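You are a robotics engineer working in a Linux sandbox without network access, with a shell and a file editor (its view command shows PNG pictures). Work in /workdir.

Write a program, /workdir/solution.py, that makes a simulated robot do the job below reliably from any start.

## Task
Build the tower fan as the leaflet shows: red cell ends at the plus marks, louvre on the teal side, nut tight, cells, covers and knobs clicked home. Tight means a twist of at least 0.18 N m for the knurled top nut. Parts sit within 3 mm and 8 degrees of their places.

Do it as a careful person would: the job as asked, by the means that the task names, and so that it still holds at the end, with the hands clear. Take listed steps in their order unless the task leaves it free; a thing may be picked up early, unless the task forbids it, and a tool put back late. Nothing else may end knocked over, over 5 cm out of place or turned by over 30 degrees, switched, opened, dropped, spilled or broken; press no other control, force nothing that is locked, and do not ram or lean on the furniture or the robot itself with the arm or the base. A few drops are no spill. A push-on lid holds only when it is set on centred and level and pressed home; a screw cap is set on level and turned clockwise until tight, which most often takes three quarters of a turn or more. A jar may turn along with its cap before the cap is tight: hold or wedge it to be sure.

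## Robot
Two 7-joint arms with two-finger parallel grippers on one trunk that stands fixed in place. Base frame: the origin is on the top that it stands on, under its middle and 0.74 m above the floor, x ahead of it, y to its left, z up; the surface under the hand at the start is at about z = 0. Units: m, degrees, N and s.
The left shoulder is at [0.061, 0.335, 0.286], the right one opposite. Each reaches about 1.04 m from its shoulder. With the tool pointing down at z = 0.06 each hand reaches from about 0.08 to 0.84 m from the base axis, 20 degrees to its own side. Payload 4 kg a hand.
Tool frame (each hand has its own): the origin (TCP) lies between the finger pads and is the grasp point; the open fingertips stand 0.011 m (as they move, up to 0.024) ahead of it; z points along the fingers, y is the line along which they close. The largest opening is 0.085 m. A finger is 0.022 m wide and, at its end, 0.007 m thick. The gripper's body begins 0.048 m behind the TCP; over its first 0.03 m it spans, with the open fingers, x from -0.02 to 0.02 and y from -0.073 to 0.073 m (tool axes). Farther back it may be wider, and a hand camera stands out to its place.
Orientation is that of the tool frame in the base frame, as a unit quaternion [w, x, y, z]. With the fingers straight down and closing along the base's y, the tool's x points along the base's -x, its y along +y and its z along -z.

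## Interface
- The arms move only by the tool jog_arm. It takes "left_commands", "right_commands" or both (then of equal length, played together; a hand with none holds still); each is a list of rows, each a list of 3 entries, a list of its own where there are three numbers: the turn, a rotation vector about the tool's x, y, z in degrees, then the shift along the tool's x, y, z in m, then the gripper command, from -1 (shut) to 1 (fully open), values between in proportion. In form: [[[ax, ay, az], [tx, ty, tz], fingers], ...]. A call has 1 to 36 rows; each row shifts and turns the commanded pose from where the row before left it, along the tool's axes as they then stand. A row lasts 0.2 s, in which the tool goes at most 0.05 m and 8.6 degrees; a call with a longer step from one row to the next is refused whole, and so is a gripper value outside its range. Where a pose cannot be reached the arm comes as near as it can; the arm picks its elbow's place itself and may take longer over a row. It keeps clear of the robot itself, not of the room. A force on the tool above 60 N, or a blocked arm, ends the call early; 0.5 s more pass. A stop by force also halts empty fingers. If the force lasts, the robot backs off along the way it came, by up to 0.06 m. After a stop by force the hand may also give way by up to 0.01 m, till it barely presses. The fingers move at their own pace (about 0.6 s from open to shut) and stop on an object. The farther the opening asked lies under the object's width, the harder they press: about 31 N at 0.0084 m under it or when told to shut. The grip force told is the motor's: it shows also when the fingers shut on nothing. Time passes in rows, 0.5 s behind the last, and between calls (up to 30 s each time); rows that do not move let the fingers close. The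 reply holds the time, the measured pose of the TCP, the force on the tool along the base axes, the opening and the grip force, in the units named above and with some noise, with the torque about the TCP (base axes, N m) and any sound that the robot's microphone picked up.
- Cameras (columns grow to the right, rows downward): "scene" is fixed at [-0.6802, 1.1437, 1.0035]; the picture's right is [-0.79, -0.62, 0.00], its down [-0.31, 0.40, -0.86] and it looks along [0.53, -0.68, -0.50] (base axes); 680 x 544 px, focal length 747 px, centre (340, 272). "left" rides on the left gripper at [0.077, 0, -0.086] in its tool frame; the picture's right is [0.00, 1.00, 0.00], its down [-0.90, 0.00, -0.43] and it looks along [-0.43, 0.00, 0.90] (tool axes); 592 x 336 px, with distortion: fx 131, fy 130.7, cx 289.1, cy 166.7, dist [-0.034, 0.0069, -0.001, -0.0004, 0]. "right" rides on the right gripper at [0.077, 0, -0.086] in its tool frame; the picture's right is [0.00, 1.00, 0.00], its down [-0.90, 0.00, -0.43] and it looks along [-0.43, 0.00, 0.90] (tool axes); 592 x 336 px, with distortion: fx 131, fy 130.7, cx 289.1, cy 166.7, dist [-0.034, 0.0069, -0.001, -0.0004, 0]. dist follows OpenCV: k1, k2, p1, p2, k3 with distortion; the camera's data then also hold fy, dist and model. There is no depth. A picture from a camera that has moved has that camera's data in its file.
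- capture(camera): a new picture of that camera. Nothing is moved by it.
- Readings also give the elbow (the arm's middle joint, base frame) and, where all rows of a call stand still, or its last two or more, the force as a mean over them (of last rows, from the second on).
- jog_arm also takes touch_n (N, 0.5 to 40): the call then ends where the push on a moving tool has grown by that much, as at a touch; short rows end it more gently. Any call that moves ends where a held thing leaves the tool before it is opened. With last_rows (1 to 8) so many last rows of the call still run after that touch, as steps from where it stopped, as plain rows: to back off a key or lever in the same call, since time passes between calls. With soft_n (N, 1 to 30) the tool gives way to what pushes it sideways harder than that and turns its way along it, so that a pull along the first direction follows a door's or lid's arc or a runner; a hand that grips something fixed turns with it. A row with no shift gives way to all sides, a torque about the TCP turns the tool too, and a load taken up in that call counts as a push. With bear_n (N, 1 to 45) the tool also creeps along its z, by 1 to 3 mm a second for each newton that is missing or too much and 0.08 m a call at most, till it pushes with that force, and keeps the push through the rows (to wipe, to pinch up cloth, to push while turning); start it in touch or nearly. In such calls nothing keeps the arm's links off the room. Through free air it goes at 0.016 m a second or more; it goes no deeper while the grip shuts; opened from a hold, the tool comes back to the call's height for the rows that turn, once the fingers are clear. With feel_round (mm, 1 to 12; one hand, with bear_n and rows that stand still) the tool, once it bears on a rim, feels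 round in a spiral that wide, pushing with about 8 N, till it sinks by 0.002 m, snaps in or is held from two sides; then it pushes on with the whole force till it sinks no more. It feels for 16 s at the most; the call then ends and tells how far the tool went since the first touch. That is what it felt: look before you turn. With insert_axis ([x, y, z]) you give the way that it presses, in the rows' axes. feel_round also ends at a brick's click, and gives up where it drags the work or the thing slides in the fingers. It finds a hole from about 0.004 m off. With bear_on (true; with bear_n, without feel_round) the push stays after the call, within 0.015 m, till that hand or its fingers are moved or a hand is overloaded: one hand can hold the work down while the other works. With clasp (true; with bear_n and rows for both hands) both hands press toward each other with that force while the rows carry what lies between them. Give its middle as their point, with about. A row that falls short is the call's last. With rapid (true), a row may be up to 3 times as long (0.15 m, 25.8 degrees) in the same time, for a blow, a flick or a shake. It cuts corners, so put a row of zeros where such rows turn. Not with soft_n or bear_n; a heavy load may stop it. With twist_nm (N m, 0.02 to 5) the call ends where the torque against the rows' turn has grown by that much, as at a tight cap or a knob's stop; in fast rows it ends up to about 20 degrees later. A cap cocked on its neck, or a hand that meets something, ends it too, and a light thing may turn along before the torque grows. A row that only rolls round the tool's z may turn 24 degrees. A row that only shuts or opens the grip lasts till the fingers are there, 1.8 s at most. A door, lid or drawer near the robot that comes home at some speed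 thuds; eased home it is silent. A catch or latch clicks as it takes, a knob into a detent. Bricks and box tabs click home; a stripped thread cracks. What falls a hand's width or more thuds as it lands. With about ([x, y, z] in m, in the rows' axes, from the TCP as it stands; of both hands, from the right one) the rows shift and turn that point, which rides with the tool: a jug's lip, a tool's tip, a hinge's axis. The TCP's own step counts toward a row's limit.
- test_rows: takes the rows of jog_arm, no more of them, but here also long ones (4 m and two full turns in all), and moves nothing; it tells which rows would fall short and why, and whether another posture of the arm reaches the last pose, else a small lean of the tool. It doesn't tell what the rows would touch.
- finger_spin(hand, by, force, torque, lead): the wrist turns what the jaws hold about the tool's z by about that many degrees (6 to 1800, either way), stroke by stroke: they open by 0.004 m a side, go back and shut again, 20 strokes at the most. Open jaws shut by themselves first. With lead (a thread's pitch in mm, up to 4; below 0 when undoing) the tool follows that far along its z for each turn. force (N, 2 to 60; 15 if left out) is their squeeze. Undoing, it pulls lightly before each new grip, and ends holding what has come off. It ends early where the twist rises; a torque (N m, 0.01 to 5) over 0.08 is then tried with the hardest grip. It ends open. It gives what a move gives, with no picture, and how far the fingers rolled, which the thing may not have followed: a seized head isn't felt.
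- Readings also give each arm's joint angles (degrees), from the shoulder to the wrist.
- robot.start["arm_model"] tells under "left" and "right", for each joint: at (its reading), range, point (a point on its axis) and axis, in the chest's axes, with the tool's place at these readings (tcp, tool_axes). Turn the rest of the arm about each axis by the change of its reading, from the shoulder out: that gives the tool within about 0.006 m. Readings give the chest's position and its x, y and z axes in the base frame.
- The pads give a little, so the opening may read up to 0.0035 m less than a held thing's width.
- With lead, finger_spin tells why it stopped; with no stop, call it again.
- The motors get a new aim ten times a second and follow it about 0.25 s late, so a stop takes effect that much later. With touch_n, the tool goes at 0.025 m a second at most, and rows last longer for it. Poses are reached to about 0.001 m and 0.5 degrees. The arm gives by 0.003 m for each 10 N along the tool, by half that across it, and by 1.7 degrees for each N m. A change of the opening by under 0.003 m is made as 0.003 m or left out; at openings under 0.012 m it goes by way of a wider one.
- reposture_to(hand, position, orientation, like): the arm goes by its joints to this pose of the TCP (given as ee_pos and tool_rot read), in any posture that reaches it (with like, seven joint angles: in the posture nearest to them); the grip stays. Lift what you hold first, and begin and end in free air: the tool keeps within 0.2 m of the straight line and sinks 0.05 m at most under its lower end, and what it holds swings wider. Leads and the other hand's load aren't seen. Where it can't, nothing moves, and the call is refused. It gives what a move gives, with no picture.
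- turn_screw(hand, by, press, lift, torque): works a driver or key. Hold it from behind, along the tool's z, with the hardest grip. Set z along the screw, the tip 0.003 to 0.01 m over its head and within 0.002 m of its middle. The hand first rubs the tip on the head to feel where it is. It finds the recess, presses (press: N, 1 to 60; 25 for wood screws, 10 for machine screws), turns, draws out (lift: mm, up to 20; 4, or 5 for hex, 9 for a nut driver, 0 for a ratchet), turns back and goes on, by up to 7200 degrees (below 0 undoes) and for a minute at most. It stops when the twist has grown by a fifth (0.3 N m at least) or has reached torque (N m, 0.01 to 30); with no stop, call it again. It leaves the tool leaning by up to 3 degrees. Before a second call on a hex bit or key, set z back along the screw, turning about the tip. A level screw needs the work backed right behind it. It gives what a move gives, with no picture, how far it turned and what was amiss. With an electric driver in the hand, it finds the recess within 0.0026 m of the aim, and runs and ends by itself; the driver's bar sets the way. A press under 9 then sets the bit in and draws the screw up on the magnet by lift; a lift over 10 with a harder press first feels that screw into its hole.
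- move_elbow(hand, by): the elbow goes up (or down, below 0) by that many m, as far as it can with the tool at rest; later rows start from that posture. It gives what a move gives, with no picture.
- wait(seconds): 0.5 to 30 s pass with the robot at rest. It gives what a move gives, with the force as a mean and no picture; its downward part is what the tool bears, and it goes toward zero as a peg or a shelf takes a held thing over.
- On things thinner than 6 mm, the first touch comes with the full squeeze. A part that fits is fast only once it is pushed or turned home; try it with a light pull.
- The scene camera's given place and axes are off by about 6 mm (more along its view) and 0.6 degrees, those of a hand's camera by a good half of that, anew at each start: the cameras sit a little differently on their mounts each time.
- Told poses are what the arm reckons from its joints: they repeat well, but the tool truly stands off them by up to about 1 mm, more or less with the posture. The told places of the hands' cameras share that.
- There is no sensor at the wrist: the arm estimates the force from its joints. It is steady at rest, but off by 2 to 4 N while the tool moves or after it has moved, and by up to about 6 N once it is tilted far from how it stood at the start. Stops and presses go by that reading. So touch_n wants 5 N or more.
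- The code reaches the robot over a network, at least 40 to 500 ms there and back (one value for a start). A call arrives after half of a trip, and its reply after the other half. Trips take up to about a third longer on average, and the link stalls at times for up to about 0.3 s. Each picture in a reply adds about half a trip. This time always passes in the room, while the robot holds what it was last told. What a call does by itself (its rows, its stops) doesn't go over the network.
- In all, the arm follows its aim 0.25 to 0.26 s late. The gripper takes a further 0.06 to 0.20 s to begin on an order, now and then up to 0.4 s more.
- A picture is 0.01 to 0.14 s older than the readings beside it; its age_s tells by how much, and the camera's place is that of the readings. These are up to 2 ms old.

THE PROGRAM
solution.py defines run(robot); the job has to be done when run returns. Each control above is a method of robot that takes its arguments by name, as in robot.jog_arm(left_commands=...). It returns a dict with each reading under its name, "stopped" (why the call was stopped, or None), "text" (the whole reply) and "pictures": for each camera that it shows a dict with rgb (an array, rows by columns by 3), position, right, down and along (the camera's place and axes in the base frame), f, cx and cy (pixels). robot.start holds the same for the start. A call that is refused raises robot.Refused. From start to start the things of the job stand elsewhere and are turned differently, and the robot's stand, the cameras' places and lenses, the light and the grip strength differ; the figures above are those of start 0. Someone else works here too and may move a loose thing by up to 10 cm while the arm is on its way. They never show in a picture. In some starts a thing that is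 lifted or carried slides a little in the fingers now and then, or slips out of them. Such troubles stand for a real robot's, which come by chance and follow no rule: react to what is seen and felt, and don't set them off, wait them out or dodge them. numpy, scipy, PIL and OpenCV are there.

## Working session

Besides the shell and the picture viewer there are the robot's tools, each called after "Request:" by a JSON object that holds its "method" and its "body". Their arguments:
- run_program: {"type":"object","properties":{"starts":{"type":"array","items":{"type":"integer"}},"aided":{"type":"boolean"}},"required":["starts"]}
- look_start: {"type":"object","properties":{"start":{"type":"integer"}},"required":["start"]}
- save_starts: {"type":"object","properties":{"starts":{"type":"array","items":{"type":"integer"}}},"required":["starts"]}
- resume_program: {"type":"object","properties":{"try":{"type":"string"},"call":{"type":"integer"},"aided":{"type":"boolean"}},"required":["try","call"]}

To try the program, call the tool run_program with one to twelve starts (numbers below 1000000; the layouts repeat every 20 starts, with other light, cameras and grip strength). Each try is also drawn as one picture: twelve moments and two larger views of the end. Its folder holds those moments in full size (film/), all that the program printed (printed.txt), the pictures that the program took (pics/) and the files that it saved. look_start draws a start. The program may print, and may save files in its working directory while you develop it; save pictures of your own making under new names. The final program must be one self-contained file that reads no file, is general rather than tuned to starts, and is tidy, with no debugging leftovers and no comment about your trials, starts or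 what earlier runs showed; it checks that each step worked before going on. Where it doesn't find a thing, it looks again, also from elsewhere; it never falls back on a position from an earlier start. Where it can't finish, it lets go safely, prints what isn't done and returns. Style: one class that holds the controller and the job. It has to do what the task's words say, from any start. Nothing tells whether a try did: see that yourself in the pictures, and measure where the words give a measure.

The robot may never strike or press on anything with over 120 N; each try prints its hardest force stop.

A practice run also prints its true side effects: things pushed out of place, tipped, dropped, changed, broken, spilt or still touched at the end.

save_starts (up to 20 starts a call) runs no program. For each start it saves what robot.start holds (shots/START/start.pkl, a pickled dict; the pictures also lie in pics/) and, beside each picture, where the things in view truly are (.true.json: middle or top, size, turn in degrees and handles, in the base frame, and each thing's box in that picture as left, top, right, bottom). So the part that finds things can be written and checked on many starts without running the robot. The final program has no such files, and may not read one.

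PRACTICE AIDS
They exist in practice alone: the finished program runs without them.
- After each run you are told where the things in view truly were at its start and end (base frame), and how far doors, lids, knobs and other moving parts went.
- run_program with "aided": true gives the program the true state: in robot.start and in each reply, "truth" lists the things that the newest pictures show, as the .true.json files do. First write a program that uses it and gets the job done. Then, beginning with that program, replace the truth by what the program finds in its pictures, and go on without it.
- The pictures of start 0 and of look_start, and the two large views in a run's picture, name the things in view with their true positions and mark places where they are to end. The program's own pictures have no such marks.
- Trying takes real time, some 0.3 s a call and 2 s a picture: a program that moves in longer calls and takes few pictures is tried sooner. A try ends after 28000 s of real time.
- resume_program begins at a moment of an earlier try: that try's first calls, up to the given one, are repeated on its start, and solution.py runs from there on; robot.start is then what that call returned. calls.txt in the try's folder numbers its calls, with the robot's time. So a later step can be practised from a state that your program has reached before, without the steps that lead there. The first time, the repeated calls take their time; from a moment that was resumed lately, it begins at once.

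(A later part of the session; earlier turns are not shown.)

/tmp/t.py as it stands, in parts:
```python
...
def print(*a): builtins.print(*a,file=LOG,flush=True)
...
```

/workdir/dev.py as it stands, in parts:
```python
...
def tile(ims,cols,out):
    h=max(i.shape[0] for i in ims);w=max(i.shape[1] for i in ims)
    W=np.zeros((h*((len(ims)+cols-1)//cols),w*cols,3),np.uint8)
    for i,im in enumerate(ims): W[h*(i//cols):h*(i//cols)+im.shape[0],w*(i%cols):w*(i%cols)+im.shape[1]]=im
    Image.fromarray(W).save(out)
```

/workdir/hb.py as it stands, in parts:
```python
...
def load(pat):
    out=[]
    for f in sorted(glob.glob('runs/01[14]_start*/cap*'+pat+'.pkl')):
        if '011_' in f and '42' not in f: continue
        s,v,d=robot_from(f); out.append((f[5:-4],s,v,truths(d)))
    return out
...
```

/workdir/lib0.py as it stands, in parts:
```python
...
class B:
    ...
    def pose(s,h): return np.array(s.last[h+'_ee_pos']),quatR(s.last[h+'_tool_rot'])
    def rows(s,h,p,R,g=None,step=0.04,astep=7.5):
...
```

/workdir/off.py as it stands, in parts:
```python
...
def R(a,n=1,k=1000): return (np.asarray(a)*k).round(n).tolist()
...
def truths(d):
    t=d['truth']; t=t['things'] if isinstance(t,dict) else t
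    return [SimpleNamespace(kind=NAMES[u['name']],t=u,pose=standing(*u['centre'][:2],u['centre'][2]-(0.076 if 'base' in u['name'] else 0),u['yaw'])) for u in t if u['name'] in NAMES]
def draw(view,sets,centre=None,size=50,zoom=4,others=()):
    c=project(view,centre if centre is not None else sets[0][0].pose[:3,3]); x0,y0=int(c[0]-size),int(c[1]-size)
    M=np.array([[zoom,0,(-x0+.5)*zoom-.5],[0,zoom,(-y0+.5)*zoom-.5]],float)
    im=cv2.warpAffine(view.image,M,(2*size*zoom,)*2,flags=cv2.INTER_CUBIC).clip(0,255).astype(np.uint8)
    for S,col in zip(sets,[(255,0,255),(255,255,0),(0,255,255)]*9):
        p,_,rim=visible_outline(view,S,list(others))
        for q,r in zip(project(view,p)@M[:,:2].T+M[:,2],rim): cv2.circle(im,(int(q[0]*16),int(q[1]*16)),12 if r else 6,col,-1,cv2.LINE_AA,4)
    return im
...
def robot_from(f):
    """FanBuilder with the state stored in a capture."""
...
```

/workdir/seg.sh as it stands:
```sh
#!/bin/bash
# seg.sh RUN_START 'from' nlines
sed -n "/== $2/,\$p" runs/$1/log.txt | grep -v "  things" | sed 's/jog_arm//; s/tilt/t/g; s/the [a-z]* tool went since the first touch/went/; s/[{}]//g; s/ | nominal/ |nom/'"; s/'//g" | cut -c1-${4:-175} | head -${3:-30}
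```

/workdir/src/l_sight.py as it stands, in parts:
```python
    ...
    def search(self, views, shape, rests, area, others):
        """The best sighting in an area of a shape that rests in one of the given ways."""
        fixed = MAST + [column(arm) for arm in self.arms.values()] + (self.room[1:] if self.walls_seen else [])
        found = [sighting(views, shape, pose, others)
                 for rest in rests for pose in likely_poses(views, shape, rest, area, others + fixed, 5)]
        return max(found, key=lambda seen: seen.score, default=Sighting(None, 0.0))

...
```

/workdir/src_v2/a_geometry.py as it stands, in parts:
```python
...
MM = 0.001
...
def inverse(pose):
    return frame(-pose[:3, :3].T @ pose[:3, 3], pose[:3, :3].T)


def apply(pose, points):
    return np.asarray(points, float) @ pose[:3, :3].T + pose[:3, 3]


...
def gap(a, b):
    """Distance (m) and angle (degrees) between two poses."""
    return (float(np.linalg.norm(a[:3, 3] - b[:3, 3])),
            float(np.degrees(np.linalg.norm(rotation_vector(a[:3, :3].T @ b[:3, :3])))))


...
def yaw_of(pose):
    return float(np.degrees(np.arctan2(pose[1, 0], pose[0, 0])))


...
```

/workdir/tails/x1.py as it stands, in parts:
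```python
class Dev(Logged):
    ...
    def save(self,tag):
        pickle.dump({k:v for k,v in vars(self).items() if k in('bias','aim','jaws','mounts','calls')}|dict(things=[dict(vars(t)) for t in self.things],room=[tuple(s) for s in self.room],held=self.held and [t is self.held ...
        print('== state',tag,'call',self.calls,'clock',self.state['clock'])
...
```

Request:
{"method": "run_program", "body": {"starts": [41,43,45,48,55,56,57,50,51,52,53,54], "aided": true}}

```text
start 41: the program ran to its end; ended at 1566 s after 717 calls; force stops 0; side effects: none; picture: runs/015_start41/film.png
truly, at the start (base frame, m): tower base middle [0.074, -0.168, 0.076], turned -153.0 degrees; ring motor middle [0.324, -0.15, 0.009], turned -136.0 degrees; top plate middle [0.325, -0.528, 0.011], turned 105.0 degrees; impeller drum middle [0.24, -0.17, 0.016], turned 32.0 degrees; impeller drum middle [0.35, 0.228, 0.016], turned 168.0 degrees; grooved side middle [0.333, -0.268, 0.065], turned 77.0 degrees; grooved side middle [0.321, -0.317, 0.065], turned -103.0 degrees; slatted louvre middle [0.282, -0.391, 0.065], turned -103.0 degrees; intake mesh middle [0.328, -0.402, 0.065], turned -103.0 degrees; knurled top nut middle [0.216, -0.273, 0.01], turned -161.0 degrees; tower cell middle [0.143, 0.027, 0.009], turned 124.0 degrees; cell cover middle [0.141, 0.159, 0.011], turned -16.0 degrees; tower cell middle [0.327, 0.101, 0.009], turned 76.0 degrees; cell cover middle [0.243, 0.302, 0.011], turned -68.0 degrees; fluted knob middle [0.177, -0.506, 0.007], turned -78.0 degrees; tower fan leaflet middle [0.549, -0.036, 0.133], turned -86.0 degrees
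truly, at the end (base frame, m): tower base middle [0.074, -0.168, 0.076], turned -153.0 degrees; top plate middle [0.325, -0.528, 0.011], turned 105.0 degrees; impeller drum middle [0.075, -0.168, 0.048], turned -17.0 degrees; impeller drum middle [0.075, -0.168, 0.112], turned -70.0 degrees; impeller drum middle [0.074, -0.168, 0.08], turned -106.0 degrees; grooved side middle [0.1, -0.155, 0.073], turned 27.0 degrees; grooved side middle [0.049, -0.181, 0.073], turned -153.0 degrees; slatted louvre middle [0.064, -0.148, 0.073], turned 27.0 degrees; intake mesh middle [0.329, -0.402, 0.065], turned -103.0 degrees; knurled top nut middle [0.216, -0.273, 0.01], turned -161.0 degrees; cell cover middle [0.054, -0.127, 0.025], turned 27.0 degrees; fluted knob middle [0.098, -0.433, 0.007], turned 130.0 degrees; cell cover middle [0.095, -0.209, 0.025], turned 27.0 degrees; fluted knob middle [0.177, -0.506, 0.007], turned -78.0 degrees; carton of louvres middle [0.543, -0.375, 0.085], turned -89.0 degrees; carton of drums middle [0.543, 0.475, 0.055], turned -92.0 degrees

start 43: the program ran to its end; ended at 1484 s after 586 calls; force stops 0; side effects: none; picture: runs/015_start43/film.png
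truly, at the start (base frame, m): tower base middle [0.333, -0.246, 0.076], turned 179.0 degrees; ring motor middle [0.353, -0.04, 0.009], turned -158.0 degrees; top plate middle [0.18, -0.319, 0.011], turned 9.0 degrees; impeller drum middle [0.213, -0.221, 0.016], turned 39.0 degrees; impeller drum middle [0.26, 0.084, 0.016], turned 115.0 degrees; impeller drum middle [0.126, -0.078, 0.016], turned -84.0 degrees; grooved side middle [0.31, -0.367, 0.065], turned 108.0 degrees; grooved side middle [0.326, -0.415, 0.065], turned -72.0 degrees; slatted louvre middle [0.331, -0.498, 0.065], turned -72.0 degrees; intake mesh middle [0.377, -0.483, 0.065], turned -72.0 degrees; knurled top nut middle [0.15, -0.469, 0.01], turned -52.0 degrees; tower cell middle [0.272, -0.066, 0.009], turned 5.0 degrees; cell cover middle [0.105, 0.128, 0.011], turned 114.0 degrees; fluted knob middle [0.209, -0.581, 0.007], turned -178.0 degrees; tower cell middle [0.219, 0.032, 0.009], turned 178.0 degrees; cell cover middle [0.351, 0.172, 0.011], turned 97.0 degrees
truly, at the end (base frame, m): tower base middle [0.333, -0.226, 0.076], turned -179.0 degrees; top plate middle [0.333, -0.226, 0.137], turned 0.0 degrees; grooved side middle [0.362, -0.226, 0.073], turned 1.0 degrees; grooved side middle [0.304, -0.227, 0.073], turned -179.0 degrees; slatted louvre middle [0.332, -0.203, 0.073], turned 1.0 degrees; intake mesh middle [0.333, -0.249, 0.073], turned 1.0 degrees; knurled top nut middle [0.333, -0.226, 0.15], turned 0.0 degrees; cell cover middle [0.333, -0.272, 0.025], turned 1.0 degrees; fluted knob middle [0.307, -0.226, 0.147], turned -146.0 degrees; cell cover middle [0.332, -0.18, 0.025], turned 1.0 degrees; fluted knob middle [0.359, -0.226, 0.147], turned -118.0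 degrees; slotted block middle [0.334, -0.438, 0.012], turned -72.0 degrees; carton of louvres middle [0.593, -0.525, 0.085], turned -89.0 degrees; carton of trim rings middle [0.599, 0.555, 0.055], turned -88.0 degrees

start 45: the program ran to its end; ended at 1823 s after 800 calls; force stops 0; side effects: none; picture: runs/015_start45/film.png
truly, at the start (base frame, m): tower base middle [0.16, 0.014, 0.076], turned 119.0 degrees; ring motor middle [0.28, -0.05, 0.009], turned -89.0 degrees; top plate middle [0.16, -0.164, 0.011], turned -119.0 degrees; impeller drum middle [0.388, 0.131, 0.016], turned 65.0 degrees; impeller drum middle [0.37, -0.18, 0.016], turned -60.0 degrees; impeller drum middle [0.345, 0.286, 0.016], turned 161.0 degrees; grooved side middle [0.344, -0.267, 0.065], turned 86.0 degrees; grooved side middle [0.34, -0.317, 0.065], turned -94.0 degrees; slatted louvre middle [0.313, -0.396, 0.065], turned -94.0 degrees; intake mesh middle [0.361, -0.4, 0.065], turned -94.0 degrees; knurled top nut middle [0.253, -0.371, 0.01], turned -131.0 degrees; tower cell middle [0.086, 0.157, 0.009], turned -98.0 degrees; cell cover middle [0.227, 0.156, 0.011], turned -99.0 degrees; fluted knob middle [0.139, -0.462, 0.007], turned 146.0 degrees; tower cell middle [0.288, 0.127, 0.009], turned 73.0 degrees; cell cover middle [0.222, 0.278, 0.011], turned 120.0 degrees
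truly, at the end (base frame, m): tower base middle [0.162, 0.014, 0.076], turned 120.0 degrees; top plate middle [0.163, 0.014, 0.137], turned -60.0 degrees; grooved side middle [0.148, 0.039, 0.073], turned 120.0 degrees; grooved side middle [0.177, -0.011, 0.073], turned -60.0 degrees; intake mesh middle [0.143, 0.003, 0.073], turned -60.0 degrees; knurled top nut middle [0.162, 0.014, 0.15], turned -129.0 degrees; cell cover middle [0.122, -0.009, 0.025], turned -60.0 degrees; fluted knob middle [0.15, 0.036, 0.147], turned 59.0 degrees; cell cover middle [0.202, 0.037, 0.025], turned 120.0 degrees; fluted knob middle [0.176, -0.009, 0.147], turned -157.0 degrees; carton of louvres middle [0.593, -0.425, 0.085], turned -89.0 degrees; slotted block middle [0.339, -0.342, 0.012], turned -94.0 degrees; carton of drums middle [0.593, 0.425, 0.055], turned -92.0 degrees

start 48: the program ran to its end; ended at 1668 s after 781 calls; force stops 0; side effects: none; picture: runs/015_start48/film.png
truly, at the start (base frame, m): tower base middle [0.395, -0.262, 0.076], turned -162.0 degrees; ring motor middle [0.381, -0.069, 0.009], turned 136.0 degrees; top plate middle [0.117, -0.18, 0.011], turned -91.0 degrees; impeller drum middle [0.158, -0.051, 0.016], turned 166.0 degrees; impeller drum middle [0.374, 0.095, 0.016], turned 161.0 degrees; impeller drum middle [0.111, 0.105, 0.016], turned 80.0 degrees; grooved side middle [0.343, -0.398, 0.065], turned 84.0 degrees; grooved side middle [0.337, -0.447, 0.065], turned -96.0 degrees; slatted louvre middle [0.307, -0.526, 0.065], turned -96.0 degrees; intake mesh middle [0.354, -0.531, 0.065], turned -96.0 degrees; knurled top nut middle [0.167, -0.496, 0.01], turned -175.0 degrees; tower cell middle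 [0.253, -0.141, 0.009], turned 94.0 degrees; cell cover middle [0.116, 0.183, 0.011], turned 131.0 degrees; fluted knob middle [0.252, -0.596, 0.007], turned 152.0 degrees; tower cell middle [0.306, -0.109, 0.009], turned -107.0 degrees; cell cover middle [0.394, 0.232, 0.011], turned -2.0 degrees
truly, at the end (base frame, m): tower base middle [0.379, -0.24, 0.076], turned -164.0 degrees; top plate middle [0.117, -0.18, 0.011], turned -91.0 degrees; impeller drum middle [0.379, -0.24, 0.08], turned 163.0 degrees; impeller drum middle [0.379, -0.24, 0.112], turned 5.0 degrees; grooved side middle [0.351, -0.248, 0.073], turned -164.0 degrees; grooved side middle [0.407, -0.232, 0.073], turned 17.0 degrees; slatted louvre middle [0.372, -0.218, 0.073], turned 16.0 degrees; intake mesh middle [0.386, -0.261, 0.073], turned 16.0 degrees; knurled top nut middle [0.167, -0.496, 0.01], turned -175.0 degrees; cell cover middle [0.366, -0.196, 0.025], turned 16.0 degrees; fluted knob middle [0.252, -0.596, 0.007], turned 152.0 degrees; cell cover middle [0.392, -0.284, 0.025], turned -164.0 degrees; fluted knob middle [0.214, -0.7, 0.007], turned 106.0 degrees; slotted block middle [0.334, -0.472, 0.012], turned -97.0 degrees; carton of louvres middle [0.593, -0.525, 0.085], turned -89.0 degrees; carton of trim rings middle [0.599, 0.555, 0.055], turned -88.0 degrees

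start 55: the program ran to its end; ended at 1869 s after 827 calls; force stops 0; side effects: none; picture: runs/015_start55/film.png
truly, at the start (base frame, m): tower base middle [0.202, -0.027, 0.076], turned -96.0 degrees; ring motor middle [0.261, 0.423, 0.009], turned -168.0 degrees; top plate middle [0.059, -0.452, 0.011], turned 85.0 degrees; impeller drum middle [0.066, 0.14, 0.016], turned -33.0 degrees; impeller drum middle [0.42, 0.093, 0.016], turned 82.0 degrees; impeller drum middle [0.342, 0.344, 0.016], turned 164.0 degrees; grooved side middle [0.313, -0.171, 0.065], turned 120.0 degrees; grooved side middle [0.337, -0.214, 0.065], turned -60.0 degrees; slatted louvre middle [0.359, -0.295, 0.065], turned -60.0 degrees; intake mesh middle [0.4, -0.272, 0.065], turned -60.0 degrees; knurled top nut middle [0.234, -0.214, 0.01], turned -102.0 degrees; tower cell middle [0.332, 0.11, 0.009], turned 8.0 degrees; cell cover middle [0.224, 0.199, 0.011], turned -18.0 degrees; fluted knob middle [0.259, -0.388, 0.007], turned 55.0 degrees; tower cell middle [0.311, 0.177, 0.009], turned -79.0 degrees; cell cover middle [0.196, 0.328, 0.011], turned -107.0 degrees
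truly, at the end (base frame, m): tower base middle [0.203, -0.027, 0.076], turned -96.0 degrees; top plate middle [0.203, -0.027, 0.137], turned -96.0 degrees; grooved side middle [0.205, 0.002, 0.073], turned 84.0 degrees; grooved side middle [0.2, -0.056, 0.073], turned -96.0 degrees; slatted louvre middle [0.18, -0.025, 0.073], turned 84.0 degrees; intake mesh middle [0.225, -0.029, 0.073], turned 85.0 degrees; knurled top nut middle [0.208, -0.095, 0.01], turned 46.0 degrees; cell cover middle [0.157, -0.023, 0.025], turned -95.0 degrees; fluted knob middle [0.259, -0.388, 0.007], turned 55.0 degrees; cell cover middle [0.248, -0.032, 0.025], turned 84.0 degrees; fluted knob middle [0.174, -0.347, 0.007], turned 79.0 degrees; carton of drums middle [0.593, 0.525, 0.055], turned -92.0 degrees; carton of covers middle [0.599, -0.515, 0.055], turned -88.0 degrees; carton of louvres middle [0.593, -0.325, 0.085], turned -89.0 degrees

start 56: the program ran to its end; ended at 742 s after 322 calls; force stops 0; side effects: tf cell0 is still touched; picture: runs/015_start56/film.png
truly, at the start (base frame, m): tower base middle [0.19, -0.077, 0.076], turned 86.0 degrees; ring motor middle [0.342, 0.161, 0.009], turned -9.0 degrees; top plate middle [0.347, -0.214, 0.011], turned 72.0 degrees; impeller drum middle [0.19, 0.056, 0.016], turned 38.0 degrees; impeller drum middle [0.367, 0.066, 0.016], turned -89.0 degrees; impeller drum middle [0.085, 0.147, 0.016], turned 177.0 degrees; grooved side middle [0.383, -0.336, 0.065], turned 68.0 degrees; grooved side middle [0.364, -0.383, 0.065], turned -112.0 degrees; slatted louvre middle [0.313, -0.449, 0.065], turned -112.0 degrees; intake mesh middle [0.358, -0.468, 0.065], turned -112.0 degrees; knurled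 top nut middle [-0.031, -0.326, 0.01], turned -33.0 degrees; tower cell middle [0.198, 0.131, 0.009], turned -15.0 degrees; cell cover middle [0.201, 0.208, 0.011], turned 121.0 degrees; fluted knob middle [0.137, -0.33, 0.007], turned -130.0 degrees; tower cell middle [0.315, -0.019, 0.009], turned 103.0 degrees; cell cover middle [0.371, 0.291, 0.011], turned -97.0 degrees
truly, at the end (base frame, m): tower base middle [0.167, -0.139, 0.076], turned 78.0 degrees; ring motor middle [0.342, 0.161, 0.009], turned -9.0 degrees; top plate middle [0.347, -0.214, 0.011], turned 72.0 degrees; impeller drum middle [0.19, 0.056, 0.016], turned 38.0 degrees; impeller drum middle [0.367, 0.066, 0.016], turned -89.0 degrees; impeller drum middle [0.085, 0.147, 0.016], turned 177.0 degrees; grooved side middle [0.383, -0.336, 0.065], turned 68.0 degrees; grooved side middle [0.364, -0.383, 0.065], turned -112.0 degrees; slatted louvre middle [0.313, -0.449, 0.065], turned -112.0 degrees; intake mesh middle [0.358, -0.468, 0.065], turned -112.0 degrees; knurled top nut middle [-0.031, -0.326, 0.01], turned -33.0 degrees; tower cell middle [0.13, -0.123, 0.319], turned 78.0 degrees; cell cover middle [0.201, 0.208, 0.011], turned 121.0 degrees; fluted knob middle [0.137, -0.33, 0.007], turned -130.0 degrees; tower cell middle [0.212, -0.148, 0.023], turned 79.0 degrees; cell cover middle [0.371, 0.291, 0.011], turned -97.0 degrees

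start 57: the program ran to its end; ended at 1758 s after 715 calls; force stops 0; side effects: none; picture: runs/015_start57/film.png
truly, at the start (base frame, m): tower base middle [0.378, -0.202, 0.076], turned -17.0 degrees; ring motor middle [0.264, -0.091, 0.009], turned 166.0 degrees; top plate middle [0.382, -0.52, 0.011], turned 32.0 degrees; impeller drum middle [0.219, 0.168, 0.016], turned 43.0 degrees; impeller drum middle [0.351, 0.019, 0.016], turned -164.0 degrees; impeller drum middle [0.129, -0.024, 0.016], turned -151.0 degrees; grooved side middle [0.275, -0.428, 0.065], turned 85.0 degrees; grooved side middle [0.27, -0.478, 0.065], turned -95.0 degrees; slatted louvre middle [0.242, -0.556, 0.065], turned -95.0 degrees; intake mesh middle [0.289, -0.561, 0.065], turned -95.0 degrees; tower cell middle [0.203, -0.217, 0.009], turned -42.0 degrees; cell cover middle [0.122, 0.128, 0.011], turned -72.0 degrees; tower cell middle [0.206, 0.002, 0.009], turned -60.0 degrees; cell cover middle [0.282, 0.092, 0.011], turned 91.0 degrees; fluted knob middle [0.245, -0.648, 0.007], turned -50.0 degrees; carton of louvres middle [0.593, -0.525, 0.085], turned -89.0 degrees
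truly, at the end (base frame, m): tower base middle [0.379, -0.202, 0.076], turned -17.0 degrees; ring motor middle [0.379, -0.203, 0.023], turned -118.0 degrees; top plate middle [0.382, -0.52, 0.011], turned 32.0 degrees; impeller drum middle [0.379, -0.202, 0.048], turned 102.0 degrees; impeller drum middle [0.379, -0.202, 0.112], turned 173.0 degrees; impeller drum middle [0.379, -0.202, 0.08], turned -63.0 degrees; grooved side middle [0.351, -0.194, 0.073], turned 163.0 degrees; grooved side middle [0.406, -0.211, 0.073], turned -17.0 degrees; slatted louvre middle [0.372, -0.224, 0.073], turned 162.0 degrees; intake mesh middle [0.29, -0.561, 0.065], turned -95.0 degrees; knurled top nut middle [0.132, -0.469, 0.01], turned -17.0 degrees; cell cover middle [0.392, -0.159, 0.025], turned 163.0 degrees; fluted knob middle [0.077, -0.449, 0.007], turned -66.0 degrees; cell cover middle [0.365, -0.246, 0.025], turned -17.0 degrees; fluted knob middle [0.245, -0.648, 0.007], turned -50.0 degrees; slotted block middle [0.268, -0.502, 0.012], turned -95.0 degrees

start 50: the program ran to its end; ended at 1605 s after 730 calls; force stops 0; side effects: none; picture: runs/015_start50/film.png
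truly, at the start (base frame, m): tower base middle [0.196, 0.023, 0.076], turned -28.0 degrees; ring motor middle [0.111, -0.216, 0.009], turned 176.0 degrees; top plate middle [0.214, -0.206, 0.011], turned 156.0 degrees; impeller drum middle [0.384, 0.079, 0.016], turned -66.0 degrees; impeller drum middle [0.148, 0.322, 0.016], turned -127.0 degrees; impeller drum middle [0.063, 0.224, 0.016], turned -145.0 degrees; grooved side middle [0.303, -0.307, 0.065], turned 117.0 degrees; grooved side middle [0.326, -0.351, 0.065], turned -63.0 degrees; slatted louvre middle [0.344, -0.433, 0.065], turned -63.0 degrees; intake mesh middle [0.386, -0.411, 0.065], turned -63.0 degrees; knurled top nut middle [0.051, -0.244, 0.01], turned -90.0 degrees; tower cell middle [-0.002, 0.177, 0.009], turned -64.0 degrees; cell cover middle [0.154, 0.23, 0.011], turned 111.0 degrees; fluted knob middle [0.159, -0.338, 0.007], turned -34.0 degrees; tower cell middle [0.253, 0.175, 0.009], turned -95.0 degrees; cell cover middle [0.197, 0.407, 0.011], turned 166.0 degrees
truly, at the end (base frame, m): tower base middle [0.196, 0.023, 0.076], turned -28.0 degrees; top plate middle [0.214, -0.206, 0.011], turned 156.0 degrees; impeller drum middle [0.196, 0.022, 0.048], turned -18.0 degrees; impeller drum middle [0.197, 0.023, 0.112], turned -96.0 degrees; impeller drum middle [0.197, 0.023, 0.08], turned -82.0 degrees; grooved side middle [0.171, 0.037, 0.073], turned 152.0 degrees; grooved side middle [0.222, 0.01, 0.073], turned -28.0 degrees; slatted louvre middle [0.186, 0.003, 0.073], turned 152.0 degrees; intake mesh middle [0.207, 0.043, 0.073], turned 152.0 degrees; knurled top nut middle [0.051, -0.244, 0.01], turned -90.0 degrees; cell cover middle [0.218, 0.064, 0.025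], turned 153.0 degrees; fluted knob middle [0.159, -0.338, 0.007], turned -34.0 degrees; cell cover middle [0.175, -0.018, 0.025], turned 153.0 degrees; fluted knob middle [0.172, -0.445, 0.007], turned -178.0 degrees; carton of louvres middle [0.543, -0.375, 0.085], turned -89.0 degrees; carton of drums middle [0.543, 0.475, 0.055], turned -92.0 degrees

start 51: the program ran to its end; ended at 2620 s after 1074 calls; force stops 0; side effects: none; picture: runs/015_start51/film.png
truly, at the start (base frame, m): tower base middle [0.215, -0.206, 0.076], turned -9.0 degrees; ring motor middle [0.082, 0.202, 0.009], turned -4.0 degrees; top plate middle [0.065, -0.214, 0.011], turned 141.0 degrees; impeller drum middle [0.334, -0.187, 0.016], turned -23.0 degrees; impeller drum middle [0.111, 0.052, 0.016], turned -122.0 degrees; impeller drum middle [0.36, 0.274, 0.016], turned 104.0 degrees; grooved side middle [0.321, -0.382, 0.065], turned 81.0 degrees; grooved side middle [0.313, -0.432, 0.065], turned -99.0 degrees; slatted louvre middle [0.279, -0.508, 0.065], turned -99.0 degrees; intake mesh middle [0.327, -0.516, 0.065], turned -99.0 degrees; knurled top nut middle [0.213, -0.424, 0.01], turned 67.0 degrees; tower cell middle [0.164, -0.069, 0.009], turned -152.0 degrees; cell cover middle [0.191, 0.296, 0.011], turned 23.0 degrees; fluted knob middle [0.089, -0.534, 0.007], turned -125.0 degrees; tower cell middle [0.314, 0.0, 0.009], turned 134.0 degrees; cell cover middle [0.182, 0.184, 0.011], turned -67.0 degrees
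truly, at the end (base frame, m): tower base middle [0.219, -0.203, 0.076], turned -10.0 degrees; top plate middle [0.065, -0.214, 0.011], turned 141.0 degrees; impeller drum middle [0.219, -0.203, 0.08], turned -70.0 degrees; impeller drum middle [0.219, -0.203, 0.048], turned -70.0 degrees; impeller drum middle [0.219, -0.204, 0.112], turned 46.0 degrees; grooved side middle [0.191, -0.198, 0.073], turned 170.0 degrees; grooved side middle [0.247, -0.208, 0.073], turned -10.0 degrees; slatted louvre middle [0.215, -0.225, 0.073], turned -10.0 degrees; intake mesh middle [0.327, -0.516, 0.065], turned -99.0 degrees; knurled top nut middle [0.213, -0.424, 0.01], turned 67.0 degrees; cell cover middle [0.227, -0.158, 0.025], turned 170.0 degrees; fluted knob middle [0.089, -0.534, 0.007], turned -125.0 degrees; cell cover middle [0.211, -0.248, 0.025], turned -10.0 degrees; carton of louvres middle [0.543, -0.475, 0.085], turned -89.0 degrees; slotted block middle [0.309, -0.456, 0.012], turned -99.0 degrees; carton of trim rings middle [0.549, 0.605, 0.055], turned -88.0 degrees

start 52: the program ran to its end; ended at 1377 s after 526 calls; force stops 0; side effects: none; picture: runs/015_start52/film.png
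truly, at the start (base frame, m): tower base middle [0.251, 0.043, 0.076], turned 118.0 degrees; ring motor middle [0.145, 0.233, 0.009], turned 1.0 degrees; top plate middle [0.14, -0.189, 0.011], turned -96.0 degrees; impeller drum middle [0.185, 0.311, 0.016], turned 175.0 degrees; impeller drum middle [0.331, 0.51, 0.016], turned -145.0 degrees; impeller drum middle [0.029, 0.167, 0.016], turned -178.0 degrees; grooved side middle [0.314, -0.14, 0.065], turned 92.0 degrees; grooved side middle [0.316, -0.19, 0.065], turned -88.0 degrees; slatted louvre middle [0.297, -0.272, 0.065], turned -88.0 degrees; intake mesh middle [0.345, -0.27, 0.065], turned -88.0 degrees; knurled top nut middle [0.207, -0.237, 0.01], turned 22.0 degrees; tower cell middle [0.185, 0.16, 0.009], turned -27.0 degrees; cell cover middle [0.152, 0.432, 0.011], turned -156.0 degrees; fluted knob middle [0.1, -0.269, 0.007], turned -152.0 degrees; tower cell middle [0.298, 0.241, 0.009], turned -91.0 degrees; cell cover middle [0.335, 0.338, 0.011], turned -126.0 degrees
truly, at the end (base frame, m): tower base middle [0.253, 0.046, 0.076], turned 115.0 degrees; top plate middle [0.253, 0.046, 0.137], turned -64.0 degrees; grooved side middle [0.241, 0.072, 0.073], turned 116.0 degrees; grooved side middle [0.265, 0.02, 0.073], turned -64.0 degrees; intake mesh middle [0.233, 0.037, 0.073], turned -65.0 degrees; knurled top nut middle [0.253, 0.046, 0.15], turned -20.0 degrees; cell cover middle [0.295, 0.066, 0.025], turned 115.0 degrees; fluted knob middle [0.264, 0.023, 0.147], turned 82.0 degrees; cell cover middle [0.211, 0.027, 0.025], turned 115.0 degrees; fluted knob middle [0.241, 0.069, 0.147], turned -138.0 degrees; carton of covers middle [0.549, -0.465, 0.055], turned -88.0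 degrees; carton of ring motors middle [0.549, 0.385, 0.07], turned -91.0 degrees; carton of drums middle [0.543, 0.575, 0.055], turned -92.0 degrees; carton of louvres middle [0.543, -0.275, 0.085], turned -89.0 degrees

start 53: the program ran to its end; ended at 1732 s after 730 calls; force stops 0; side effects: none; picture: runs/015_start53/film.png
truly, at the start (base frame, m): tower base middle [0.25, -0.214, 0.076], turned 101.0 degrees; ring motor middle [0.182, -0.332, 0.009], turned 170.0 degrees; top plate middle [0.389, -0.289, 0.011], turned -170.0 degrees; impeller drum middle [0.404, -0.206, 0.016], turned -9.0 degrees; impeller drum middle [0.393, -0.131, 0.016], turned 162.0 degrees; impeller drum middle [0.311, 0.025, 0.016], turned 107.0 degrees; grooved side middle [0.328, -0.402, 0.065], turned 91.0 degrees; grooved side middle [0.329, -0.452, 0.065], turned -89.0 degrees; slatted louvre middle [0.309, -0.533, 0.065], turned -89.0 degrees; intake mesh middle [0.357, -0.533, 0.065], turned -89.0 degrees; knurled top nut middle [0.188, -0.507, 0.01], turned 144.0 degrees; tower cell middle [0.091, -0.062, 0.009], turned -150.0 degrees; cell cover middle [0.194, 0.036, 0.011], turned -30.0 degrees; fluted knob middle [0.119, -0.553, 0.007], turned -61.0 degrees; tower cell middle [0.312, -0.088, 0.009], turned 73.0 degrees; cell cover middle [0.342, 0.141, 0.011], turned 13.0 degrees
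truly, at the end (base frame, m): tower base middle [0.251, -0.214, 0.076], turned 101.0 degrees; ring motor middle [0.251, -0.214, 0.023], turned -165.0 degrees; top plate middle [0.389, -0.289, 0.011], turned -170.0 degrees; impeller drum middle [0.251, -0.214, 0.112], turned 157.0 degrees; impeller drum middle [0.25, -0.214, 0.08], turned 143.0 degrees; impeller drum middle [0.25, -0.214, 0.048], turned 102.0 degrees; grooved side middle [0.256, -0.243, 0.073], turned -79.0 degrees; grooved side middle [0.246, -0.186, 0.073], turned 101.0 degrees; slatted louvre middle [0.273, -0.211, 0.073], turned -79.0 degrees; intake mesh middle [0.357, -0.533, 0.065], turned -89.0 degrees; knurled top nut middle [0.188, -0.507, 0.01], turned 144.0 degrees; cell cover middle [0.296, -0.205, 0.025], turned 101.0 degrees; fluted knob middle [0.119, -0.553, 0.007], turned -61.0 degrees; cell cover middle [0.206, -0.223, 0.025], turned -79.0 degrees; fluted knob middle [0.105, -0.618, 0.007], turned 34.0 degrees; slotted block middle [0.33, -0.477, 0.012], turned -89.0 degrees

start 54: the program ran to its end; ended at 466 s after 252 calls; force stops 0; side effects: none; picture: runs/015_start54/film.png
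truly, at the start (base frame, m): tower base middle [0.212, -0.212, 0.076], turned 175.0 degrees; ring motor middle [0.023, 0.23, 0.009], turned 164.0 degrees; top plate middle [0.21, -0.563, 0.011], turned 27.0 degrees; impeller drum middle [0.092, 0.038, 0.016], turned 31.0 degrees; impeller drum middle [0.099, 0.127, 0.016], turned 21.0 degrees; impeller drum middle [0.345, 0.093, 0.016], turned -172.0 degrees; grooved side middle [0.205, -0.328, 0.065], turned 75.0 degrees; grooved side middle [0.192, -0.376, 0.065], turned -105.0 degrees; slatted louvre middle [0.151, -0.449, 0.065], turned -105.0 degrees; intake mesh middle [0.197, -0.461, 0.065], turned -105.0 degrees; knurled top nut middle [-0.046, -0.318, 0.01], turned -15.0 degrees; tower cell middle [-0.038, 0.093, 0.009], turned -96.0 degrees; cell cover middle [0.197, 0.025, 0.011], turned -171.0 degrees; fluted knob middle [-0.096, -0.448, 0.007], turned 11.0 degrees; tower cell middle [0.214, -0.057, 0.009], turned -167.0 degrees; cell cover middle [0.176, 0.2, 0.011], turned 159.0 degrees
truly, at the end (base frame, m): tower base middle [0.212, -0.212, 0.076], turned 175.0 degrees; ring motor middle [0.023, 0.23, 0.009], turned 164.0 degrees; top plate middle [0.21, -0.563, 0.011], turned 27.0 degrees; impeller drum middle [0.092, 0.038, 0.016], turned 31.0 degrees; impeller drum middle [0.099, 0.127, 0.016], turned 21.0 degrees; impeller drum middle [0.345, 0.093, 0.016], turned -172.0 degrees; grooved side middle [0.205, -0.328, 0.065], turned 75.0 degrees; grooved side middle [0.192, -0.376, 0.065], turned -105.0 degrees; slatted louvre middle [0.151, -0.449, 0.065], turned -105.0 degrees; intake mesh middle [0.197, -0.461, 0.065], turned -105.0 degrees; knurled top nut middle [-0.046, -0.318,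 0.01], turned -15.0 degrees; tower cell middle [-0.038, 0.093, 0.009], turned -96.0 degrees; cell cover middle [0.197, 0.025, 0.011], turned -171.0 degrees; fluted knob middle [-0.096, -0.448, 0.007], turned 11.0 degrees; tower cell middle [0.214, -0.057, 0.009], turned -167.0 degrees; cell cover middle [0.176, 0.2, 0.011], turned 159.0 degrees
```

```bash
cd /workdir && cat > rep.sh <<'E'
#!/bin/bash
# rep.sh RUN : setbacks per start
for d in runs/$1_start*; do echo "--- $d"; grep -E "^[a-zA-Z]|LOST|REFUSED|Error|force on the tool pa" $d/log.txt | grep -v "^==" | cut -c1-${2:-110} | uniq -c | sed 's/^ *1 //; s/^ *//'; done
E
./rep.sh 015; grep -h "pressed" runs/015*/log.txt | python -c "
import sys,collections,numpy as np
S=collections.defaultdict(list)
for l in sys.stdin:
    w=l.split(); S[w[1],w[2],w[6] if w[1] in('cell','cover','knob') else ''].append(float(w[4]))
for k,v in S.items(): print(k,len(v),np.percentile(v,[0,10,50,90,100]).round(1))"
```

```text
--- runs/015_start41
louvre: the louvre is not in its place
5 louvre: the louvre is not to be seen
2 louvre: the louvre is not where it was
Not done: louvre, mesh, top plate, nut, first knob, second knob
END 717 1565.7
--- runs/015_start43
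third drum: the left hand fell short
END 586 1483.4
--- runs/015_start45
second cell: the cell is not between the fingers
2 first side: the first side does not go in
LOST 605 jog_arm [252.0, -238.0, 187.0] after 11.2 s  heard: thud stopped in row 9 (left hand): the held thi
first knob: the knob has left the fingers
second knob: the second knob does not go home
END 800 1822.5
--- runs/015_start48
REFUSED 113 reposture_to [450.0, -199.0, 313.0] [77.0, 28.0, 10.0, 91.0, -121.0, -39.0, -46.0] cell posture_
REFUSED 114 reposture_to [374.0, -381.0, 279.0] [77.0, 40.0, 4.0, 78.0, -119.0, -23.0, -52.0] cell posture_t
REFUSED 115 reposture_to [356.0, -358.0, 219.0] [81.0, 45.0, 4.0, 73.0, -129.0, -39.0, -94.0] cell posture_t
REFUSED 116 reposture_to [339.0, -296.0, 295.0] [79.0, 33.0, -1.0, 82.0, -128.0, -43.0, -66.0] cell posture_
second cell: the left arm finds no free way
mesh: the mesh is not in its place
mesh: the mesh is not to be seen
mesh: the mesh is not where it was
mesh: the mesh is not to be seen
mesh: the mesh cannot be reached
2 mesh: the mesh is not to be seen
mesh: the mesh cannot be reached
Not done: mesh, top plate, nut, first knob, second knob
END 781 1668.3
--- runs/015_start50
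mesh: the mesh is not in its place
2 mesh: the mesh cannot be reached
REFUSED 513 reposture_to [3.0, -304.0, 340.0] [-141.0, -42.0, 12.0, 122.0, 8.0, 99.0, -67.0] None posture_to
REFUSED 516 reposture_to [3.0, -304.0, 340.0] [-141.0, -42.0, 12.0, 122.0, 8.0, 99.0, -67.0] None posture_to
REFUSED 519 reposture_to [3.0, -304.0, 340.0] [-141.0, -42.0, 12.0, 122.0, 8.0, 99.0, -67.0] None posture_to
REFUSED 523 reposture_to [3.0, -304.0, 340.0] [-141.0, -42.0, 12.0, 122.0, 8.0, 99.0, -67.0] None posture_to
3 mesh: the mesh cannot be reached
2 mesh: the mesh is not to be seen
Not done: mesh, top plate, nut, first knob, second knob
END 730 1605.0
--- runs/015_start51
second cell: the cell is not where it was
3 second cell: the second cell does not go home
louvre: the louvre is not in its place
3 louvre: the louvre is not to be seen
louvre: the louvre is not where it was
louvre: the louvre is not to be seen
2 louvre: the louvre is not where it was
Not done: louvre, mesh, top plate, nut, first knob, second knob
END 1074 2620.0
--- runs/015_start52
END 526 1376.5
--- runs/015_start53
first side: the first side does not go in
louvre: the louvre is not in its place
3 louvre: the louvre is not to be seen
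louvre: the louvre cannot be reached
3 louvre: the louvre is not to be seen
Not done: louvre, mesh, top plate, nut, first knob, second knob
END 730 1732.0
--- runs/015_start54
8 looking round: the base is not to be seen
Not done: first cell, second cell, first cover, second cover, ring motor, first drum, second drum, third drum,
END 252 465.4
--- runs/015_start55
ring motor: the motor does not sit right in the fingers
first side: the side does not sit right in the fingers
LOST 440 jog_arm [203.0, -28.0, 220.0] after 11.2 s  heard: thud stopped in row 6 (left hand): the held thin
nut: the nut has left the fingers
2 nut: the nut is not to be seen
5 nut: the nut is not where it was
Not done: nut, first knob, second knob
END 827 1868.5
--- runs/015_start56
looking round: the base does not show alike in all pictures
second cell: the second cell does not go home
second cell: the cell is not between the fingers
second cell: the second cell does not go in
5 second cell: there is no way to put the cell down
Not done: second cell, first cover, second cover, ring motor, first drum, second drum, third drum, first side,
END 322 741.4
--- runs/015_start57
louvre: the louvre is not in its place
7 louvre: the louvre is not to be seen
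Not done: louvre, mesh, top plate, nut, first knob, second knob
END 715 1757.8
('cell', '30', 'True') 21 [-1.2 -0.9 -0.3  0.2  0.3]
('cover', '30', 'True') 20 [-2.1 -1.7 -0.8 -0.2  0. ]
('side', '14', '') 20 [-1.3 -1.1 -0.6  0.3  0.7]
('louvre', '14', '') 10 [-6.8 -6.6 -2.4 -1.1 -0.7]
('mesh', '14', '') 6 [-7.3 -7.  -2.  -1.2 -1.1]
('plate', '14', '') 4 [-1.  -0.6  0.4  0.8  0.9]
('knob', '30', 'True') 4 [-0.9 -0.8 -0.3  0.3  0.5]
('knob', '30', 'False') 3 [-1.4 -0.9  1.3  1.4  1.4]
('knob', '40', 'False') 1 [-1.7 -1.7 -1.7 -1.7 -1.7]
('cell', '30', 'False') 4 [6.1 6.5 7.4 7.6 7.6]
('cell', '40', 'False') 4 [6.3 6.5 7.  7.2 7.3]
('knob', '40', 'True') 2 [-0.3 -0.2  0.1  0.3  0.4]
```

```bash
cd /workdir && cat > ins.py <<'E'
import sys,re,glob
# ins.py RUN kind : per insertion, last in-hand/tower errors in base axes, heights
import numpy as np
for f in sorted(glob.glob(f'runs/{sys.argv[1]}*/log.txt')):
    cur=None; rows=[]
    for l in open(f):
        if l.startswith('=='): cur=l.split(' call')[0][3:]
        if not cur or sys.argv[2] not in cur: continue
        if l.startswith('  grasp'): g=l.split()[3]
        if l.startswith('  hold'): h=l
        if l.startswith('  tower'): t=l
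        if l.startswith('  home'):
            home=float(l.split()[1]); v=lambda s:np.array(eval(re.search(r'err (\[.*?\])',s)[1]))
            try: e=v(t)-v(h)
            except TypeError: e=np.zeros(3)
            import pickle
            c=pickle.load(open(glob.glob(f[:-7]+'cap_%04d*'%int(t.split()[1]))[0],'rb')); B=[p for k,p,_,_ in c['things'] if k=='base'][0]
            rows.append(f"\n{f[14:16]} {cur[:3]} p{g} off {(e@B[:3,:3]).round(1).tolist()}")
        m=re.match(r"  # \d+ \w+ (\{.*?\}).* z ([\d.]+) F",l)
        if m and rows: 
            w=re.search(r'touch: (\[.*?\])',l); rows.append(f" {'f' if 'feel' in m[1] else ''}{float(m[2])-home:.1f}{(np.array(eval(w[1]))@B[:3,:3]*1000)[:2].round(0).astype(int).tolist() if w else ''}")
        if l.startswith('  pressed'): rows.append(f" P{l.split()[4]}{l.split()[6][0]}")
    print(''.join(rows),end='')
E
python ins.py 015 cell; python ins.py 015 knob
```

```text
41 fir p-24 off [-1.1, -0.4, -0.0] 3.1 P-0.4T
41 sec p-30 off [-0.7, -0.5, -0.2] 3.0 P-0.8T
43 fir p-24 off [0.7, -0.3, 0.3] 3.2 P-0.2T
43 sec p24 off [-0.7, -0.8, 1.7] 4.1 P-0.8T
45 fir p-24 off [-0.8, -0.0, 0.3] 2.8 P0.0T -14.6
45 sec p36 off [-0.6, -0.5, 2.1] 3.1 P-0.3T
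48 fir p-24 off [2.0, 0.2, 0.4] 15.0 f-0.5[-3, -2] -0.5 P0.2T
48 sec p-30 off [1.3, -0.1, 0.4] 4.7 P0.3T
50 fir p24 off [1.1, 0.3, 1.5] 3.6 P-0.3T
50 sec p36 off [0.1, 0.5, 2.1] 2.9 P-0.3T
51 fir p-30 off [0.5, 0.3, -0.2] 3.1 P-0.3T
51 sec p-30 off [-1.9, 0.0, 0.6] 5.1 P7.6F P7.1F
51 sec p-35 off [1.4, -0.2, 10.3] 0.5 P7.3F P7.3F
51 sec p-30 off [-1.7, 1.2, 7.4] 1.8 P7.5F P6.9F
51 sec p-32 off [1.9, 0.9, -4.1] 9.6 f5.5[-1, 1] 5.5 P-0.3T
52 fir p-24 off [0.2, -0.2, -0.3] 4.1 P-0.9T
52 sec p-30 off [0.3, -0.4, 0.9] 3.7 P-1.2T
53 fir p-24 off [-0.1, 0.0, 0.0] 2.1 P-0.4T
53 sec p60 off [-0.9, -0.4, 0.7] 2.6 P-0.7T
55 fir p-24 off [1.1, 0.3, -0.1] 3.1 P0.3T
55 sec p-30 off [0.5, -0.4, -0.2] 3.7 P-0.9T
56 fir p-24 off [-1.0, -0.4, -0.0] 4.0 P-0.7T
56 sec p-30 off [1.6, -0.0, 0.8] 11.4 f5.5[-4, 1] 5.6 P6.1F P6.3F
56 sec p-31 off [1.0, -0.2, -3.5] 10.6 f9.6[-3, 6] 9.6 f9.1[-5, 2] 9.1
57 fir p24 off [-0.0, -0.9, 2.0] 3.6 P0.2T
57 sec p-30 off [-0.2, 0.3, -0.4] 3.9 P-0.5T
43 fir p-24 off [-3.5, -0.2, 1.5] 6.3 f-0.9[2, 0] -1.0 P-0.2T
43 sec p-12 off [51.0, -0.9, -14.4] 0.7 P-0.4T
45 fir p-24 off [-0.9, -0.2, 1.0] 1.4 P-0.9T
45 sec p-24 off [50.6, -0.1, -14.4] 0.9 P-1.4F P-1.7F
45 sec p-22 off [51.3, -0.3, -14.9] 1.5 P0.5T
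52 fir p-24 off [-245.2, 274.4, -154.0] 1.3 P1.4F P0.4T
52 sec p-24 off [-0.2, 0.7, 0.2] 1.5 P1.3F P-0.3T
```

```bash
cd /workdir && export OMP_NUM_THREADS=1 && cat > v1.py <<'E'
exec(open('/workdir/off.py').read())
# v1.py size zoom files... : crops round the base/held part, with the model
size,zoom=int(sys.argv[1]),int(sys.argv[2]); ims=[]
for f in sys.argv[3:]:
    f,_,c=f.partition('@'); s,v,d=robot_from(glob.glob('runs/'+f+'*')[0])
    c=np.array(eval(c))*MM if c else apply(s.base.pose,[0,0,.02])
    ims.append(draw(v,[],c,size,zoom))
Image.fromarray(tile(ims,min(4,len(ims)))).save('v/a.png')
E
grep -n "def tile" -A8 dev.py; ls runs/015_start51/cap*cell*
```

```text
50:def tile(ims,cols,out):
51-    h=max(i.shape[0] for i in ims);w=max(i.shape[1] for i in ims)
52-    W=np.zeros((h*((len(ims)+cols-1)//cols),w*cols,3),np.uint8)
53-    for i,im in enumerate(ims): W[h*(i//cols):h*(i//cols)+im.shape[0],w*(i%cols):w*(i%cols)+im.shape[1]]=im
54-    Image.fromarray(W).save(out)
runs/015_start51/cap_0059_take_cell.pkl
runs/015_start51/cap_0067_put_cell.pkl
runs/015_start51/cap_0070_put_cell.pkl
runs/015_start51/cap_0080_press_cell.pkl
runs/015_start51/cap_0091_take_cell.pkl
runs/015_start51/cap_0146_take_cell.pkl
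runs/015_start51/cap_0155_put_cell.pkl
runs/015_start51/cap_0158_put_cell.pkl
runs/015_start51/cap_0167_press_cell.pkl
runs/015_start51/cap_0173_press_cell.pkl
runs/015_start51/cap_0234_take_cell.pkl
runs/015_start51/cap_0242_put_cell.pkl
runs/015_start51/cap_0245_put_cell.pkl
runs/015_start51/cap_0248_put_cell.pkl
runs/015_start51/cap_0251_put_cell.pkl
runs/015_start51/cap_0260_press_cell.pkl
runs/015_start51/cap_0266_press_cell.pkl
runs/015_start51/cap_0326_take_cell.pkl
runs/015_start51/cap_0334_put_cell.pkl
runs/015_start51/cap_0337_put_cell.pkl
runs/015_start51/cap_0346_press_cell.pkl
runs/015_start51/cap_0352_press_cell.pkl
runs/015_start51/cap_0414_take_cell.pkl
runs/015_start51/cap_0422_put_cell.pkl
runs/015_start51/cap_0425_put_cell.pkl
runs/015_start51/cap_0428_put_cell.pkl
runs/015_start51/cap_0431_put_cell.pkl
runs/015_start51/cap_0442_press_cell.pkl
```

```bash
cd /workdir && export OMP_NUM_THREADS=1 && sed -i "s/^Image.fromarray(tile.*/tile(ims,min(int(os.environ.get('C',4)),len(ims)),'v\/a.png')/" v1.py && C=3 python v1.py 48 4 015_start51/cap_0080 015_start51/cap_0167 015_start51/cap_0234 015_start51/cap_0260 015_start51/cap_0442 015_start51/cap_0067; python - <<'E'
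exec(open('/workdir/off.py').read())
for f in sorted(glob.glob('runs/015_start5[16]/cap*press_cell.pkl')):
    d=pickle.load(open(f,'rb')); T=truths(d); b=[t for t in T if t.kind=='base'][0].pose
    print(f[9:25],[(R(apply(inverse(b),t.pose[:3,3])),round((t.t['yaw']-yaw_of(b)+180)%360-180),t.t['tilt']) for t in T if t.kind=='cell' and gap(t.pose,b)[0]<.07])
E
./seg.sh 015_start45 "second knob" 16 210
```

```text
start51/cap_0080 [([0.1, -45.5, 26.0], 0, 1)]
start51/cap_0167 [([0.7, 45.5, 30.0], -1, 119), ([-0.5, -46.5, 23.0], 0, 0)]
start51/cap_0173 [([0.7, 45.5, 30.0], -1, 119), ([-0.5, -46.5, 23.0], 0, 0)]
start51/cap_0260 [([0.7, 45.5, 31.0], -1, 111), ([-0.5, -46.5, 23.0], 0, 0)]
start51/cap_0266 [([0.7, 45.5, 30.0], -1, 112), ([-0.5, -46.5, 23.0], 0, 0)]
start51/cap_0346 [([0.7, 45.5, 30.0], 0, 111), ([-0.5, -46.5, 23.0], 0, 0)]
start51/cap_0352 [([0.7, 45.5, 30.0], 0, 112), ([-0.5, -46.5, 23.0], 0, 0)]
start51/cap_0442 [([0.1, 45.7, 24.0], 2, 113), ([0.9, -45.5, 23.0], 0, 0)]
start56/cap_0127 [([0.2, -46.3, 26.0], 1, 0)]
start56/cap_0156 [([0.6, 46.3, 30.0], 0, 13), ([0.4, -46.1, 23.0], 1, 0)]
start56/cap_0163 [([-0.4, 46.1, 30.0], 0, 13), ([0.4, -46.1, 23.0], 1, 0)]
== second knob call 683 clock 1589.3 cpu 96
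  aim 687 knob [0.61] [0.69] moved [-0.8, -0.7, -0.0] err [105.8, -466.5, -140.0] yaw 0 t 0.0/0
  grasp right pitch -24 [256.0, -431.0, 7.0] w 16.0 32.0 cost 2.0
  hold 695 [0.66, 0.72] 21 moved [-1.1, 0.2, -0.2] [-0.1, 0.0, 0.0] err [26.3, -42.8, 45.8] yaw 0 t 0.1/0 |nom [27.0, -43.5, 45.1] yaw 0 t 0.1/0
  tower 695 0.66 243 moved [-0.3, -0.1, 0.1] err [0.3, 1.3, 0.3] yaw -0.3 t 0.0/0
  hold 698 [0.65, 0.76] 22 moved [-1.1, 0.1, -0.1] [-0.1, 0.0, 0.0] err [25.3, -42.9, 14.7] yaw 0 t 0.1/0 |nom [25.9, -43.7, 14.2] yaw 0 t 0.1/0
  tower 698 0.59 235 moved [0.2, -0.3, 0.1] err [0.4, 1.1, 0.3] yaw -0.1 t 0.0/0
  home 146.8
  # 700  touch_n: 8 [178.6, -14.6, 170.5] z 147.7 F [1.2, 1.2, -0.6] Tz 0.07 w 0.0157 | 
  tower 707 0.63 335 moved [0.5, 0.1, 0.7] err [0.9, 1.2, 1.1] yaw 0.0 t 0.0/0
  pressed knob 30 excess -1.4 clicked False
  tower 713 0.66 332 moved [-0.1, 0.1, -0.2] err [0.8, 1.3, 0.9] yaw -0.1 t 0.0/0
  pressed knob 40 excess -1.7 clicked False
second knob: the second knob does not go home
  RECOVER 717
  tower 773 0.68 322 moved [0.2, 0.1, -0.1] err [2.1, 0.4, 0.8] yaw -0.4 t 0.0/0
```

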